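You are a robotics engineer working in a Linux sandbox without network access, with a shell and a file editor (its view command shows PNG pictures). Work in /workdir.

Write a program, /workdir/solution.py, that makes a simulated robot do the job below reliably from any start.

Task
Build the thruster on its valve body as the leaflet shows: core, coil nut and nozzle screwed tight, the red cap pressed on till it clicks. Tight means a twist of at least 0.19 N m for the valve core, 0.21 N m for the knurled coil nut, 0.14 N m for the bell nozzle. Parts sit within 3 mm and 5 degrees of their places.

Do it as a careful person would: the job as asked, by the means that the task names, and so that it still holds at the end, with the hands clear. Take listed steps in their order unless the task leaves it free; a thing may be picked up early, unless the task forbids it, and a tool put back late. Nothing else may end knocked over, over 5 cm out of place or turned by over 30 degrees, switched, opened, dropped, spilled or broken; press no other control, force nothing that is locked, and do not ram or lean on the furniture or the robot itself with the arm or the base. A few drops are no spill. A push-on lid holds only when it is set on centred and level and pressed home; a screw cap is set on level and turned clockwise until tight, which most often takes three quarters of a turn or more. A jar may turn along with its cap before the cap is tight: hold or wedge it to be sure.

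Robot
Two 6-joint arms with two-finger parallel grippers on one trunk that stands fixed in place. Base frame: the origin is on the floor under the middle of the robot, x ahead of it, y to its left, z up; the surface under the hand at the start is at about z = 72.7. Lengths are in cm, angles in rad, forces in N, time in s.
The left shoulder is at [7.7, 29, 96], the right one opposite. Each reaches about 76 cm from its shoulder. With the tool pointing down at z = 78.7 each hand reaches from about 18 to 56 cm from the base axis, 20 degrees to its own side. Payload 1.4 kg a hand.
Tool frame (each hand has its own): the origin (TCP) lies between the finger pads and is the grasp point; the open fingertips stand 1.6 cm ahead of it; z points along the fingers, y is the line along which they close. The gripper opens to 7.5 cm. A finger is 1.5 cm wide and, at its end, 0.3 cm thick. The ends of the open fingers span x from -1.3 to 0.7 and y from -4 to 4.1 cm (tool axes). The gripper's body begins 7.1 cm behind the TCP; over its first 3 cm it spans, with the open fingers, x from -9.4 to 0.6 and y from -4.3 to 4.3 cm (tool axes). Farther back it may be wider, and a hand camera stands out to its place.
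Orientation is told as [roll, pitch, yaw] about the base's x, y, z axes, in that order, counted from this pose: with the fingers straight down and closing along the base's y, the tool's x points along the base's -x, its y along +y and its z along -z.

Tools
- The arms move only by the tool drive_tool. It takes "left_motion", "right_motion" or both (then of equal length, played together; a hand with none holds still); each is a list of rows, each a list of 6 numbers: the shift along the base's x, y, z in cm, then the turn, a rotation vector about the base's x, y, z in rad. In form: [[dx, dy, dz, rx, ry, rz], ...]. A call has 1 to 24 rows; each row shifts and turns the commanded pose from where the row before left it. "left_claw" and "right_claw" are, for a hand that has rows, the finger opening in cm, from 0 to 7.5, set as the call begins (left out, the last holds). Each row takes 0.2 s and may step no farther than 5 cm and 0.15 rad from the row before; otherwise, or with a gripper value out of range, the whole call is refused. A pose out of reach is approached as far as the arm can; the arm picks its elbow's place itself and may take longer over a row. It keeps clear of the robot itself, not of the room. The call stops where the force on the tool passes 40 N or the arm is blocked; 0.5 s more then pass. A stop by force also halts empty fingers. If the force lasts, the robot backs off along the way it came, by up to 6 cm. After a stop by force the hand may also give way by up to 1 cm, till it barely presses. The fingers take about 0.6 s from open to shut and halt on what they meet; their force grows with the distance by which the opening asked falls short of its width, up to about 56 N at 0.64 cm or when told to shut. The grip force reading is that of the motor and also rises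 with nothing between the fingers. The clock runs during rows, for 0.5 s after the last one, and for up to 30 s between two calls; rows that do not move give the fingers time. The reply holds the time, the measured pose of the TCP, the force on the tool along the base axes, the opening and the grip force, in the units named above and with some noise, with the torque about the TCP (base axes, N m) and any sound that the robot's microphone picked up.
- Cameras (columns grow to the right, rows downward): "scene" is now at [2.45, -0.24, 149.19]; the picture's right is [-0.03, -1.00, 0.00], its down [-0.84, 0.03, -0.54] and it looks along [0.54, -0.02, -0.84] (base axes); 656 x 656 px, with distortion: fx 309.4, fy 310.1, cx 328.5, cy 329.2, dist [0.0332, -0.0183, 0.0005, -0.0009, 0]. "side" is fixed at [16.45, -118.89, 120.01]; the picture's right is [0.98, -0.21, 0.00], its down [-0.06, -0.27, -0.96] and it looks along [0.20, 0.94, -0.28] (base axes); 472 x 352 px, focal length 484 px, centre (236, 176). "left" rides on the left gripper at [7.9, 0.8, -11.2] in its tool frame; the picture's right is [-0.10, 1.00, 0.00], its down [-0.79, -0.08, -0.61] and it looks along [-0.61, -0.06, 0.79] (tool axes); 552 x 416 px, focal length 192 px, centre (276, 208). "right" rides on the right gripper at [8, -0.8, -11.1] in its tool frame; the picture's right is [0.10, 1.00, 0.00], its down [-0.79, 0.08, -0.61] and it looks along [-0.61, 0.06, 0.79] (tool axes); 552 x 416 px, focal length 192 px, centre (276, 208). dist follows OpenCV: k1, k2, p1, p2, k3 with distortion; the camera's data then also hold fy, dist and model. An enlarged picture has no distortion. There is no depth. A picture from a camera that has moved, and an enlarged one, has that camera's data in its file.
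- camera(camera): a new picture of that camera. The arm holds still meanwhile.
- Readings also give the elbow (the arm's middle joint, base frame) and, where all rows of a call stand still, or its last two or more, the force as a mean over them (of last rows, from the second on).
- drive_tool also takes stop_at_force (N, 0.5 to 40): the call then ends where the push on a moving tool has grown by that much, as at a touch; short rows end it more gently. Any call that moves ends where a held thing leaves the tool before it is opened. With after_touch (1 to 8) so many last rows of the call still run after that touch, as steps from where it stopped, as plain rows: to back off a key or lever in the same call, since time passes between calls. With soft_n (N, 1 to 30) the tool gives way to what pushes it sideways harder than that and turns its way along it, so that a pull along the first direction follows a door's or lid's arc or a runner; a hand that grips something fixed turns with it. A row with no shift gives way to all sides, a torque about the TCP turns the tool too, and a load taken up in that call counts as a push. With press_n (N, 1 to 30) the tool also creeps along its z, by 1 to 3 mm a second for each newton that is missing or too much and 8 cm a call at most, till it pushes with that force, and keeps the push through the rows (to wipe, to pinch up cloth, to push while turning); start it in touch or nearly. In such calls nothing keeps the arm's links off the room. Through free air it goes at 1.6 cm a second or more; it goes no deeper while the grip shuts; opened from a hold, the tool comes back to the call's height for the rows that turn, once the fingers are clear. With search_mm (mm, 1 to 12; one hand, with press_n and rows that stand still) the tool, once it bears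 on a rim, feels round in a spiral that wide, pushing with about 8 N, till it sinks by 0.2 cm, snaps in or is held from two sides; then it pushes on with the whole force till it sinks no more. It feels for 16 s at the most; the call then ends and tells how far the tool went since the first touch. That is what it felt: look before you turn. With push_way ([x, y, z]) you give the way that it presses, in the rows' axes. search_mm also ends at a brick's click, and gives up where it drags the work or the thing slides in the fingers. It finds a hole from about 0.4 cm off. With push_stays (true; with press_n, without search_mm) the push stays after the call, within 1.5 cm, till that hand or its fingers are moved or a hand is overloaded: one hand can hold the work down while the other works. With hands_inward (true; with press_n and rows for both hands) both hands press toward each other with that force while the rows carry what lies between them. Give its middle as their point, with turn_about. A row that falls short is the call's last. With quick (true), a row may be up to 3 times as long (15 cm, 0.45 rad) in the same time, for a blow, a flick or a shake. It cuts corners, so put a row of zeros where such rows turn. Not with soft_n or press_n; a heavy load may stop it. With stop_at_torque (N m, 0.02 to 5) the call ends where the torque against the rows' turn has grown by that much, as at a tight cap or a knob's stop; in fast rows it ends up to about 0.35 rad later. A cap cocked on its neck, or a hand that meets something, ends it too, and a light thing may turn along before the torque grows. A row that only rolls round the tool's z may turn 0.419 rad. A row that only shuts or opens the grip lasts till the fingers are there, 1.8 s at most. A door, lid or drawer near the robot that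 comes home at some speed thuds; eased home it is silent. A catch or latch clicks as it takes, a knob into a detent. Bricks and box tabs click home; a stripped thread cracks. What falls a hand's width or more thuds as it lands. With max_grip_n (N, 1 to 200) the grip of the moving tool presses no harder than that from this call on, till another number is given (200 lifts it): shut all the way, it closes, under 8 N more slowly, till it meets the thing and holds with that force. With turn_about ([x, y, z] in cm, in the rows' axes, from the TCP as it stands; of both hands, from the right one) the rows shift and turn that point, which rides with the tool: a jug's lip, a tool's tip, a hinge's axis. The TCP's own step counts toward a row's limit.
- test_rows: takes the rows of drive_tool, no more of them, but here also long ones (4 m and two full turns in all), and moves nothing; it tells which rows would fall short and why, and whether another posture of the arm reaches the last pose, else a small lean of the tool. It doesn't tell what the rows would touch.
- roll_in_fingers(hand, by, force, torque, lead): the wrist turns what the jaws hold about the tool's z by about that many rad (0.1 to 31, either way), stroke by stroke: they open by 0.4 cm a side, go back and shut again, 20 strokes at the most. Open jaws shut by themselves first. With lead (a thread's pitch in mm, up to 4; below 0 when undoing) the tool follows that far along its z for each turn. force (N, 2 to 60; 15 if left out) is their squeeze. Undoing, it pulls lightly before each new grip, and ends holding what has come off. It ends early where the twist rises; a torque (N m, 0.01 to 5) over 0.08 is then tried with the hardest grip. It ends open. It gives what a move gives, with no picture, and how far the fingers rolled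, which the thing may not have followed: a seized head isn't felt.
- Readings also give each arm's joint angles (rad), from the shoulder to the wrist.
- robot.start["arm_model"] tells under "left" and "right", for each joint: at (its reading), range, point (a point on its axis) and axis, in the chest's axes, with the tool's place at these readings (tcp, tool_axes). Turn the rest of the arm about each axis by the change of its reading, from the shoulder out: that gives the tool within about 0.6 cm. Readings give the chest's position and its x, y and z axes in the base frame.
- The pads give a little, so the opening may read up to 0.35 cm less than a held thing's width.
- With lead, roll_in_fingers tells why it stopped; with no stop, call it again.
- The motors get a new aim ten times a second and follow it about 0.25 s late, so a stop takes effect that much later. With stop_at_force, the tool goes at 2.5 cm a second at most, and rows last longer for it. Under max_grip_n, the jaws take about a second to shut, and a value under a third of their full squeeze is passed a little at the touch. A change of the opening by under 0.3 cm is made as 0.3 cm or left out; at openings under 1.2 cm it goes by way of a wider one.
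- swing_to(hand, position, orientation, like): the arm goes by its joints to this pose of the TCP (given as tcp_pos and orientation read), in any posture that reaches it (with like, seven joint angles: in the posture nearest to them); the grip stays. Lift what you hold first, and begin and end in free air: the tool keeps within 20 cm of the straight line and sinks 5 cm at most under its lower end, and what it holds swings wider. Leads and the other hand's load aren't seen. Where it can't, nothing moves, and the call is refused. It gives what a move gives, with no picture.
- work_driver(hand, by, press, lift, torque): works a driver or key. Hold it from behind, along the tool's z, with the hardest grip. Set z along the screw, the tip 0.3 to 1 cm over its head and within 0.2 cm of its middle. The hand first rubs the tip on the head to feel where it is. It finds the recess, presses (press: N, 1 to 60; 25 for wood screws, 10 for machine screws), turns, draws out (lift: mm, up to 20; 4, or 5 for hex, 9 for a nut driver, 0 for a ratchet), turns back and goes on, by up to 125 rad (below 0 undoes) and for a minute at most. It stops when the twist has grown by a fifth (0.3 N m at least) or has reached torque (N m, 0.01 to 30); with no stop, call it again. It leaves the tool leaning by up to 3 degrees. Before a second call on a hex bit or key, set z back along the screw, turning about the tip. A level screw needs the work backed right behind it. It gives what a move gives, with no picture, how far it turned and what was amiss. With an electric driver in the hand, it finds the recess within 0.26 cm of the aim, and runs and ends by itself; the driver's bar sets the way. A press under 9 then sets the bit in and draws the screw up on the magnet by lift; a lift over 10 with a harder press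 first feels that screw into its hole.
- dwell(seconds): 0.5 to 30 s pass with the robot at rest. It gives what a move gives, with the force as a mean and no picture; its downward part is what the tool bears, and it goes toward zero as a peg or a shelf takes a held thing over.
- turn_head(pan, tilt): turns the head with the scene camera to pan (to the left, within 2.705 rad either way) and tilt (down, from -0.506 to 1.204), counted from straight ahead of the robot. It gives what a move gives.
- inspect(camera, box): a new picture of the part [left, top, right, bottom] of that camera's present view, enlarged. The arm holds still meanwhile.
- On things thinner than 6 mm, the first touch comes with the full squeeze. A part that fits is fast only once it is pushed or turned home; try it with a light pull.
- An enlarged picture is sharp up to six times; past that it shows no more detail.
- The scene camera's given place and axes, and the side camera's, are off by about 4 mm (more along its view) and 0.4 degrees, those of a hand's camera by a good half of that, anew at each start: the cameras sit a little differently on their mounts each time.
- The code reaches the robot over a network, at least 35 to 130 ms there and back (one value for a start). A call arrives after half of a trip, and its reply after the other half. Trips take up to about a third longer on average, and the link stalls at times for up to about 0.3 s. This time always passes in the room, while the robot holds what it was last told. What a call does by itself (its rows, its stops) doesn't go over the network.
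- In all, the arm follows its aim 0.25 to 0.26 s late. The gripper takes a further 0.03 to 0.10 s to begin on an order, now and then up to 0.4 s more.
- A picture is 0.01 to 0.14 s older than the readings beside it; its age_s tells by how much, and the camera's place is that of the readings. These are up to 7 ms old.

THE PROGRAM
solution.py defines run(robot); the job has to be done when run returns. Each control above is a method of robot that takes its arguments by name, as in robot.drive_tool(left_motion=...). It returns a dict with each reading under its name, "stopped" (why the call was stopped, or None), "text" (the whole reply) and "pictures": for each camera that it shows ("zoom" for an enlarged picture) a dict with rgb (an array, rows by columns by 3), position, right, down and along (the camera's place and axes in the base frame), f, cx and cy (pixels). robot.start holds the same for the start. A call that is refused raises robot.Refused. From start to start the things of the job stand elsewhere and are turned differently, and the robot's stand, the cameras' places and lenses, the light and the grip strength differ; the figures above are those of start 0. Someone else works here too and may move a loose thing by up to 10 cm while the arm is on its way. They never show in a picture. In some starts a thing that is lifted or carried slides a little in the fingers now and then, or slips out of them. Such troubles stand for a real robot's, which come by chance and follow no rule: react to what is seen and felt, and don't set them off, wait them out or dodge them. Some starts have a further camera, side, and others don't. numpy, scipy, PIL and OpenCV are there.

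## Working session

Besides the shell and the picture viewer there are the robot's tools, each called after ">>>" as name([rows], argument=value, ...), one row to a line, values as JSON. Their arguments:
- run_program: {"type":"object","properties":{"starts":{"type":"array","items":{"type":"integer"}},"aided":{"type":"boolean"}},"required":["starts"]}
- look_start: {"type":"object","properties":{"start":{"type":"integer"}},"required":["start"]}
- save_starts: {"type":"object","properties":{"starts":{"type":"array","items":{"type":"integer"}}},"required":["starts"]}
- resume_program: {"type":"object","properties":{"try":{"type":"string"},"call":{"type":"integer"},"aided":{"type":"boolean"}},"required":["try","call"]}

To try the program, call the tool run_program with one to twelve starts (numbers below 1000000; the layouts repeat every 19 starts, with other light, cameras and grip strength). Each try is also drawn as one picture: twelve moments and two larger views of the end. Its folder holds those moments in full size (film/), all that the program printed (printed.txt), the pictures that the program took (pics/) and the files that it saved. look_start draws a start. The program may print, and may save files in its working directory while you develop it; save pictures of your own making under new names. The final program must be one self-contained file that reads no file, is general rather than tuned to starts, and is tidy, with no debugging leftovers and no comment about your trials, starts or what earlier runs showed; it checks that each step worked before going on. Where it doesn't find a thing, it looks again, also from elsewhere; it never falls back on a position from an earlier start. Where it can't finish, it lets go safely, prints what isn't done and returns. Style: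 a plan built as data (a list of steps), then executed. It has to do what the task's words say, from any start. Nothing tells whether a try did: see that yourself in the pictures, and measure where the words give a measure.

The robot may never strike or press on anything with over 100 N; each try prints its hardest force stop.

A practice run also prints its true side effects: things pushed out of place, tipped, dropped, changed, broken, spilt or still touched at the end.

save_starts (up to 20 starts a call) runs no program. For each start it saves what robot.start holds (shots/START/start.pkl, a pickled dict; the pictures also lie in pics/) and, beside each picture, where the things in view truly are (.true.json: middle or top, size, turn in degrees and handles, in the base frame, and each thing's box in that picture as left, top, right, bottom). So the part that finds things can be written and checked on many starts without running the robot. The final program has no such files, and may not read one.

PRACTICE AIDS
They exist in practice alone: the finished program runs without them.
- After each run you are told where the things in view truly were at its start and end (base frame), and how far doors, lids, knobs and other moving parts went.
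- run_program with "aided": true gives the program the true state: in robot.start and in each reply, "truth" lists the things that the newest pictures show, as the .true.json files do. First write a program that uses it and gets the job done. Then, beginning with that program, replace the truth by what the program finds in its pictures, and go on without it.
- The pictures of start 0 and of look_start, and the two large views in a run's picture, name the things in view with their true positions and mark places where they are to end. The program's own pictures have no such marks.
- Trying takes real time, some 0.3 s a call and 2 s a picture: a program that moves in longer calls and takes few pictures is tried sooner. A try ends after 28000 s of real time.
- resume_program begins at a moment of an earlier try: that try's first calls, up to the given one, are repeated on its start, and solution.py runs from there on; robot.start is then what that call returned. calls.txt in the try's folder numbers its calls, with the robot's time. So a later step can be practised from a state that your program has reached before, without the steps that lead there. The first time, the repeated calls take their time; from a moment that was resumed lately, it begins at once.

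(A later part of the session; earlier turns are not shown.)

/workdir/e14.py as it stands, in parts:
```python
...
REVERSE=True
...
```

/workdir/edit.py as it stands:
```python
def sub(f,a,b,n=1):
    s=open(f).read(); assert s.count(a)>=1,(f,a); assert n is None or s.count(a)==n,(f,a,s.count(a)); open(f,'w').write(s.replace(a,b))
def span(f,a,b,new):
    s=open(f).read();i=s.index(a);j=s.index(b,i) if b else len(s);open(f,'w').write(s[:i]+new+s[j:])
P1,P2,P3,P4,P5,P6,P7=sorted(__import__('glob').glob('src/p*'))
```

```bash
cd /workdir
for s in 31 32 33 34; do echo == $s; grep 'REVERSE\|^[0-9]*@[0-9]* stroke\|Trouble\|DONE\|grasp\|STOP\|off after' runs/031_start$s/log.txt | cut -c1-150; done
```

```text
== 31
36@56 grasp filter left 0.41 
66@93 DONE filter T [57.0, 8.9, 77.4] y-6.0 t0
69@99 grasp valve core right 7.74 via
86@129 grasp valve core left 1.15 
115@169 strokes left 7.09 50.00 40.00 130.00
177@304 stroke 0.08 4.10 124.00 0.33 T [57.0, 9.0, 80.7] y-160.0 t0
184@316 stroke -0.00 4.14 31.00 0.68 T [57.0, 9.0, 80.7] y-168.0 t0
190@324 stroke -0.00 4.14 31.00 0.61 T [57.0, 9.0, 80.7] y-168.0 t0
206@338 REVERSE [-0.33 -0.40 -0.41 -0.40 -0.36 -0.33 -0.32 -0.28 -0.30 -0.25 -0.19 -0.16 -0.12 -0.14 -0.06] T [57.0, 9.0, 80.7] y-139.0 t0
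206@338 strokes left 7.10 50.00 40.00 130.00
216@356 stroke 0.04 4.14 31.00 0.67 T [57.0, 9.0, 80.7] y-168.0 t0
222@364 stroke 0.01 4.14 31.00 0.67 T [57.0, 9.0, 80.7] y-168.0 t0
226@367 DONE valve core T [57.0, 9.0, 80.7] y-168.0 t0
229@372 grasp coil left 0.51 
267@416 DONE coil T [57.0, 9.0, 80.8] y-111.0 t0
270@421 grasp shield left 1.64 
304@458 DONE shield T [57.0, 9.0, 81.6] y71.0 t0
307@462 grasp coil nut right 3.04 
333@496 strokes left 7.18 45.00 40.00 120.00
465@797 stroke 0.01 2.83 38.00 0.67 T [57.0, 9.0, 83.2] y52.0 t0
471@804 stroke -0.01 2.80 38.00 0.50 T [57.0, 9.0, 83.2] y46.0 t0
487@819 REVERSE [-0.14 -0.42 -0.40 -0.34 -0.38 -0.29 -0.38 -0.35 -0.25 -0.28 -0.24 -0.21 -0.23 -0.17 -0.14] T [57.0, 9.0, 83.2] y73.0 t0
487@819 strokes left 7.23 45.00 40.00 120.00
493@828 stroke -0.00 2.80 38.00 0.66 T [57.0, 9.0, 83.2] y48.0 t0
499@836 stroke -0.01 2.78 38.00 0.50 T [57.0, 9.0, 83.2] y46.0 t0
503@838 DONE coil nut T [57.0, 9.0, 83.2] y46.0 t0
506@843 grasp nozzle left 7.33 via
Trouble: the nozzle is not in the hand
517@859 grasp nozzle left 7.29 via
533@882 grasp nozzle left 0.73 
558@915 strokes left 7.56 50.00 40.00 120.00
Trouble: the fingers do not close round the nozzle
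644@1093 strokes left 7.57 50.00 40.00 120.00
651@1104 stroke 0.02 3.66 76.00 0.93 T [57.0, 9.0, 86.9] y-102.0 t0
657@1114 stroke 0.00 3.58 38.00 0.86 T [57.0, 9.0, 86.9] y-102.0 t0
673@1129 REVERSE [0.12 -0.31 -0.30 -0.31 -0.29 -0.32 -0.29 -0.22 -0.25 -0.22 -0.22 -0.15 -0.12 -0.06 -0.06] T [57.0, 9.0, 86.9] y-74.0 t0
673@1129 strokes left 7.52 50.00 40.00 120.00
683@1147 stroke 0.01 3.60 38.00 1.00 T [57.0, 9.0, 86.9] y-102.0 t0
689@1156 stroke -0.01 3.58 38.00 0.87 T [57.0, 9.0, 86.9] y-102.0 t0
693@1158 DONE nozzle T [57.0, 9.0, 86.9] y-102.0 t0
696@1163 grasp cap left 2.84 
727@1198 DONE cap T [57.0, 9.0, 89.4] y131.0 t0
== 32
12@19 off after travel [-0.21 0.38 -1.02 0.01 0.02 -0.00]
38@56 grasp filter right 0.36 
85@113 DONE filter T [52.0, -1.0, 77.4] y138.0 t0
88@118 grasp valve core right 8.25 via
Trouble: the valve core is not in the hand
99@137 grasp valve core right 8.48 via
116@165 grasp valve core right 7.99 via
132@186 grasp valve core right 7.96 via
147@208 grasp valve core right 7.96 via
Trouble: there is no good hold on the valve core
168@244 grasp valve core right 7.95 via
185@273 grasp valve core right 1.48 
216@316 strokes right 6.89 45.00 100.00 130.00
300@492 stroke 0.01 4.11 31.00 1.06 T [52.0, -1.0, 80.7] y-156.0 t0
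312@514 stroke 0.00 4.07 31.00 1.01 T [52.0, -1.0, 80.7] y-156.0 t0
328@528 REVERSE [0.13 -0.41 -0.40 -0.25 -0.43 -0.36 -0.34 -0.32 -0.29 -0.23 -0.19 -0.19 -0.08 -0.16 -0.09] T [52.0, -1.0, 80.7] y-130.0 t0
328@528 strokes right 6.89 45.00 100.00 130.00
336@542 stroke 0.02 4.10 31.00 1.01 T [52.0, -1.0, 80.7] y-156.0 t0
346@560 stroke -0.03 4.07 31.00 0.96 T [52.0, -1.0, 80.7] y-156.0 t0
350@564 DONE valve core T [52.0, -1.0, 80.7] y-156.0 t0
354@570 grasp coil left 0.58 
   STOP 363 stopped in row 4 (left hand): the held thing left the tool; the commanded pose is now the measured one
Trouble: the coil is not in the hand
369@596 grasp coil left 0.61 
403@631 DONE coil T [52.0, -1.0, 80.8] y167.0 t0
406@637 grasp shield right 4.18 
416@653 off after travel [-0.80 0.65 -0.21 -0.00 0.01 0.02]
439@670 DONE shield T [52.0, -1.0, 81.6] y-141.0 t0
442@675 grasp coil nut right 1.75 
484@728 strokes right 7.10 45.00 90.00 120.00
609@1017 stroke 0.01 2.86 38.00 0.43 T [52.0, -1.0, 83.2] y146.0 t0
615@1026 stroke -0.01 2.88 38.00 0.57 T [52.0, -1.0, 83.2] y140.0 t0
631@1040 REVERSE [-0.15 -0.40 -0.39 -0.36 -0.39 -0.43 -0.38 -0.33 -0.33 -0.33 -0.27 -0.26 -0.20 -0.18 -0.17] T [52.0, -1.0, 83.2] y165.0 t0
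631@1040 strokes right 7.13 45.00 90.00 120.00
637@1048 stroke -0.01 2.88 38.00 0.55 T [52.0, -1.0, 83.2] y141.0 t0
643@1056 stroke -0.02 2.88 38.00 0.56 T [52.0, -1.0, 83.2] y141.0 t0
647@1058 DONE coil nut T [52.0, -1.0, 83.2] y141.0 t0
650@1064 grasp nozzle right 7.33 via
668@1090 grasp nozzle left 0.76 
692@1123 strokes left 8.29 55.00 20.00 110.00
754@1261 stroke 0.01 3.60 69.33 0.31 T [52.0, -1.0, 86.9] y-99.0 t0
760@1270 stroke 0.02 3.54 34.67 0.20 T [52.0, -1.0, 86.9] y-108.0 t0
   STOP 761 stopped in row 7 (left hand): the held thing left the tool; the commanded pose is now the measured one
Trouble: the nozzle is not in the hand
766@1278 strokes left 8.33 55.00 20.00 110.00
   STOP 774 stopped in row 6 (left hand): the held thing left the tool; the commanded pose is now the measured one
Trouble: the nozzle is not in the hand
781@1300 strokes left 8.32 55.00 20.00 110.00
789@1313 stroke 0.01 3.69 34.67 0.78 T [52.0, -1.0, 86.9] y-108.0 t0
797@1326 stroke 0.01 3.60 34.67 0.73 T [52.0, -1.0, 86.9] y-108.0 t0
813@1340 REVERSE [-0.19 -0.31 -0.24 -0.26 -0.28 -0.25 -0.22 -0.22 -0.17 -0.16 -0.14 -0.14 -0.14 -0.14 -0.08] T [52.0, -1.0, 86.9] y-82.0 t0
813@1340 strokes left 8.30 55.00 20.00 110.00
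819@1349 stroke 0.01 3.69 34.67 0.79 T [52.0, -1.0, 86.9] y-108.0 t0
825@1357 stroke -0.01 3.70 34.67 0.76 T [52.0, -1.0, 86.9] y-108.0 t0
829@1360 DONE nozzle T [52.0, -1.0, 86.9] y-107.0 t0
832@1366 grasp cap left 12.39 
868@1408 DONE cap T [52.0, -1.0, 89.4] y-13.0 t0
870@1415 off after travel [-0.13 0.02 -1.22 -0.01 0.02 0.00]
== 33
38@58 grasp filter right 0.33 
63@84 DONE filter T [47.0, 4.0, 77.4] y-120.0 t0
66@89 grasp valve core right 5.96 
89@120 strokes right 6.04 40.00 110.00 140.00
154@262 stroke -0.02 4.12 100.50 0.39 T [47.0, 4.0, 80.7] y-138.0 t0
162@276 stroke -0.07 4.09 33.50 0.86 T [47.0, 4.0, 80.7] y-139.0 t0
178@291 REVERSE [-0.03 -0.26 -0.36 -0.38 -0.38 -0.37 -0.40 -0.35 -0.33 -0.29 -0.28 -0.23 -0.23 -0.23 -0.19] T [47.0, 4.0, 80.7] y-118.0 t0
178@291 strokes right 6.05 40.00 110.00 140.00
184@301 stroke -0.05 4.12 33.50 1.03 T [47.0, 4.0, 80.7] y-139.0 t0
190@309 stroke -0.06 4.09 33.50 0.80 T [47.0, 4.0, 80.7] y-139.0 t0
194@312 DONE valve core T [47.0, 4.0, 80.7] y-139.0 t0
198@319 grasp coil left 0.50 
234@360 DONE coil T [47.0, 4.0, 80.8] y-102.0 t0
238@368 grasp shield right 0.76 
268@399 DONE shield T [47.0, 3.9, 81.6] y172.0 t0
271@404 grasp coil nut right 0.79 
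273@411 off after travel [0.12 0.02 -1.11 -0.00 -0.00 -0.01]
281@422 off after travel [-1.03 0.38 0.02 -0.00 0.00 0.03]
295@435 strokes right 6.10 45.00 110.00 140.00
406@689 stroke 0.00 2.87 67.00 0.29 T [47.0, 4.0, 83.2] y45.0 t0
408@692 stroke 0.00 2.81 100.50 0.77 T [47.0, 4.0, 83.2] y27.0 t0
415@704 stroke -0.01 2.81 67.00 0.33 T [47.0, 4.0, 83.2] y24.0 t0
417@707 stroke -0.01 2.81 100.50 0.61 T [47.0, 4.0, 83.2] y24.0 t0
433@722 REVERSE [-0.04 -0.28 -0.38 -0.36 -0.37 -0.40 -0.38 -0.33 -0.35 -0.27 -0.28 -0.22 -0.19 -0.19 -0.17] T [47.0, 4.0, 83.2] y50.0 t0
433@722 strokes right 6.14 45.00 110.00 140.00
439@731 stroke -0.02 2.81 33.50 0.39 T [47.0, 4.0, 83.2] y29.0 t0
446@742 stroke -0.01 2.81 67.00 0.29 T [47.0, 4.0, 83.2] y25.0 t0
448@744 stroke -0.01 2.81 100.50 0.57 T [47.0, 4.0, 83.2] y24.0 t0
452@747 DONE coil nut T [47.0, 4.0, 83.2] y24.0 t0
455@752 grasp nozzle right 1.82 
478@784 strokes right 6.44 45.00 110.00 140.00
543@928 stroke 0.03 3.60 33.50 0.73 T [47.0, 4.0, 86.9] y-87.0 t0
549@936 stroke 0.02 3.56 33.50 0.74 T [47.0, 4.0, 86.9] y-87.0 t0
565@951 REVERSE [-0.06 -0.26 -0.31 -0.30 -0.27 -0.25 -0.26 -0.21 -0.18 -0.18 -0.17 -0.12 -0.13 -0.07 -0.12] T [47.0, 4.0, 86.9] y-60.0 t0
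565@951 strokes right 6.61 50.00 110.00 140.00
573@966 stroke -0.03 3.60 33.50 0.94 T [47.0, 4.0, 86.9] y-87.0 t0
583@984 stroke -0.01 3.56 33.50 0.72 T [47.0, 4.0, 86.9] y-87.0 t0
587@987 DONE nozzle T [47.0, 4.0, 86.9] y-87.0 t0
591@994 grasp cap left 0.98 
619@1024 DONE cap T [47.0, 4.0, 89.4] y-132.0 t0
== 34
36@59 grasp filter left 0.39 
63@90 DONE filter T [57.0, 8.9, 77.4] y50.0 t0
66@95 grasp valve core left 7.79 via
82@124 grasp valve core left 1.25 
110@163 strokes left 7.11 45.00 40.00 120.00
169@295 stroke 0.01 4.11 114.00 0.58 T [57.0, 9.0, 80.7] y88.0 t0
175@306 stroke -0.04 4.14 38.00 0.84 T [57.0, 9.0, 80.7] y88.0 t0
191@320 REVERSE [0.22 -0.27 -0.34 -0.38 -0.27 -0.42 -0.38 -0.37 -0.36 -0.36 -0.34 -0.30 -0.28 -0.28 -0.22] T [57.0, 9.0, 80.7] y107.0 t0
191@320 strokes left 7.10 45.00 40.00 120.00
197@330 stroke -0.03 4.14 38.00 0.79 T [57.0, 9.0, 80.7] y88.0 t0
203@338 stroke -0.03 4.14 38.00 0.81 T [57.0, 9.0, 80.7] y88.0 t0
207@342 DONE valve core T [57.0, 9.0, 80.7] y88.0 t0
210@346 grasp coil left 0.57 
246@387 DONE coil T [57.0, 9.0, 80.8] y-125.0 t0
249@392 grasp shield left 2.06 
280@426 DONE shield T [57.0, 9.0, 81.6] y-67.0 t0
283@430 grasp coil nut left 1.24 
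Trouble: the coil nut is no longer where it was
290@442 grasp coil nut left 1.16 
314@471 strokes left 7.20 45.00 40.00 120.00
425@731 stroke 0.01 2.88 38.00 0.34 T [57.0, 9.0, 83.2] y123.0 t0
427@734 stroke 0.01 2.88 76.00 0.54 T [57.0, 9.0, 83.2] y109.0 t0
433@743 stroke -0.00 2.82 38.00 0.64 T [57.0, 9.0, 83.2] y109.0 t0
449@758 REVERSE [0.10 -0.24 -0.35 -0.40 -0.40 -0.36 -0.35 -0.36 -0.32 -0.31 -0.30 -0.28 -0.23 -0.26 -0.16] T [57.0, 9.0, 83.2] y132.0 t0
449@758 strokes left 7.22 45.00 40.00 120.00
457@772 stroke -0.01 2.82 38.00 0.73 T [57.0, 9.0, 83.2] y111.0 t0
463@780 stroke -0.01 2.82 38.00 0.66 T [57.0, 9.0, 83.2] y109.0 t0
467@783 DONE coil nut T [57.0, 9.0, 83.2] y109.0 t0
470@788 grasp nozzle right 2.13 
493@818 strokes left 7.51 50.00 40.00 120.00
573@986 stroke 0.01 3.63 114.00 0.83 T [57.0, 9.0, 86.9] y-176.0 t0
580@998 stroke -0.01 3.51 38.00 0.30 T [57.0, 9.0, 86.9] y-176.0 t0
596@1013 REVERSE [-0.30 -0.28 -0.29 0.06 -0.06 -0.11 -0.15 -0.25 -0.25 -0.22 -0.26 -0.19 -0.11 -0.18 -0.13] T [57.0, 9.0, 86.9] y-157.0 t0
596@1013 strokes left 7.49 50.00 40.00 120.00
602@1023 stroke -0.00 3.69 38.00 0.43 T [57.0, 9.0, 86.9] y-176.0 t0
608@1032 stroke -0.02 3.54 38.00 0.21 T [57.0, 9.0, 86.9] y-176.0 t0
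   STOP 609 stopped in row 8 (left hand): the held thing left the tool; the commanded pose is now the measured one
Trouble: the nozzle is not in the hand
615@1042 strokes left 7.54 50.00 40.00 120.00
621@1050 stroke -0.00 3.69 38.00 0.46 T [57.0, 9.0, 86.9] y-176.0 t0
627@1059 stroke -0.02 3.69 38.00 0.49 T [57.0, 9.0, 86.9] y-176.0 t0
643@1074 REVERSE [-0.25 -0.29 -0.31 -0.29 -0.27 -0.25 -0.26 -0.23 -0.19 -0.17 -0.14 -0.12 -0.16 -0.12 -0.04] T [57.0, 9.0, 86.9] y-147.0 t0
643@1074 strokes left 7.53 50.00 40.00 120.00
649@1084 stroke -0.01 3.69 38.00 0.53 T [57.0, 9.0, 86.9] y-176.0 t0
655@1092 stroke -0.01 3.54 38.00 0.24 T [57.0, 9.0, 86.9] y-176.0 t0
   STOP 656 stopped in row 8 (left hand): the held thing left the tool; the commanded pose is now the measured one
Trouble: the nozzle is not in the hand
661@1101 strokes left 7.52 50.00 40.00 120.00
667@1110 stroke -0.02 3.54 38.00 0.27 T [57.0, 9.0, 86.9] y-176.0 t0
   STOP 668 stopped in row 7 (left hand): the held thing left the tool; the commanded pose is now the measured one
Trouble: the nozzle is not in the hand
674@1119 strokes left 7.53 50.00 40.00 120.00
680@1128 stroke -0.02 3.54 38.00 0.27 T [57.0, 9.0, 86.9] y-176.0 t0
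   STOP 681 stopped in row 6 (left hand): the held thing left the tool; the commanded pose is now the measured one
Trouble: the nozzle is not in the hand
688@1138 strokes left 7.55 50.00 40.00 120.00
694@1147 stroke -0.01 3.54 38.00 0.27 T [57.0, 9.0, 86.9] y-176.0 t0
   STOP 695 stopped in row 8 (left hand): the held thing left the tool; the commanded pose is now the measured one
Trouble: the nozzle is not in the hand
701@1157 strokes left 7.54 50.00 40.00 120.00
711@1175 stroke -0.02 3.57 38.00 0.23 T [57.0, 9.0, 86.9] y-176.0 t0
   STOP 712 stopped in row 6 (left hand): the held thing left the tool; the commanded pose is now the measured one
Trouble: the nozzle is not in the hand
718@1184 strokes left 7.54 50.00 40.00 120.00
726@1198 stroke -0.01 3.69 38.00 0.48 T [57.0, 9.0, 86.9] y-176.0 t0
736@1216 stroke -0.01 3.69 38.00 0.50 T [57.0, 9.0, 86.9] y-176.0 t0
752@1231 REVERSE [-0.06 -0.29 -0.30 -0.31 -0.25 -0.27 -0.22 -0.21 -0.22 -0.20 -0.18 -0.12 -0.14 -0.10 -0.11] T [57.0, 9.0, 86.9] y-148.0 t0
752@1231 strokes left 7.50 50.00 40.00 120.00
758@1241 stroke -0.02 3.69 38.00 0.46 T [57.0, 9.0, 86.9] y-176.0 t0
764@1250 stroke -0.01 3.69 38.00 0.29 T [57.0, 9.0, 86.9] y-176.0 t0
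768@1252 DONE nozzle T [57.0, 9.0, 86.9] y-176.0 t0
771@1257 grasp cap left 2.86 
799@1286 DONE cap T [57.0, 9.0, 89.4] y-109.0 t0
```

```bash
cd /workdir; ls; wc -l src/*; cat mk.sh; cat e14.py
```

```text
an10.py
an2.py
an3.py
an4.py
an5.py
an6.py
an7.py
an8.py
an9.py
c1.py
c2.py
c3.py
devtools.py
dv.py
e1.py
e10.py
e11.py
e12.py
e13.py
e14.py
e2.py
e3.py
e4.py
e5.py
e6.py
e7.py
e8.py
e9.py
edit.py
explib.py
fit0.py
kin.py
lib.py
mk.sh
mont.py
pics
runs
shots
solution.py
src
src_ctx3
src_ctx4
start0
sv.py
t1.py
t10.py
t11.py
t12.py
t13.py
t14.py
t15.py
t16.py
t2.py
t2b.py
t3.py
t4.py
t5.py
t6.py
t7.py
t8.py
t9.py
v
  131 src/p1_geometry.py
  297 src/p2_vision.py
  241 src/p3_arm.py
  212 src/p4_bench.py
  152 src/p5_planner.py
  524 src/p6_work.py
   36 src/p7_plan.py
 1593 total
#!/bin/sh
cd /workdir; cat src/p* > lib.py; cat lib.py devtools.py $1 > solution.py; python -c "import ast;ast.parse(open('solution.py').read())"
RESUME=None
REVERSE=True
DEV['quiet']=True
def run(robot):
    robot=Spy(robot)
    if RESUME: w,=load(robot,*RESUME)
    else: w=Worker(robot);DEV['arms']=w.arms
    DEV['ctx']=lambda:dict(part=w.part and w.part.name,mounted={p.name:h for p,h in w.bench.mounted.items()},body=w.bench.body,truth=dict(robot.truth),stack=w.stack,held=w.held,height=w.height)
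    def saving(f):
        def g(self,*a,**k): save(self);return f(self,*a,**k)
        return g
    Worker.set_on=saving(Worker.set_on)
    if REVERSE:
        def screw2(self,torque):
            Worker.screw(self,torque)
            arm=self.arm;start=arm.tool_at(arm.goal);out=[]
            for a in range(2,31,2):
                path=arm.joints_for([turned(start,a*DEG*Z,self.stack[:3,3])]*2);arm.follow(path,pushing_down(1.0));out.append(arm.torque)
            note('REVERSE',out,truth=(self,self.part))
            Worker.screw(self,torque)
        PLAN[:]=[replace(s,fasten=partial(screw2,**s.fasten.keywords)) if s.part.thread else s for s in PLAN]
    steps=[s for s in PLAN if s.part not in w.bench.mounted]
    try:
        if not RESUME: w.get_ready()
        while steps:
            save(w);w.carry_out(steps[0]);note('DONE',steps[0].part.name,truth=(w,steps.pop(0).part))
    except (Trouble,robot.Refused) as t: print('Stopped:',t)
    w.withdraw()
    for s in steps: print('Not done:',s.words)
```

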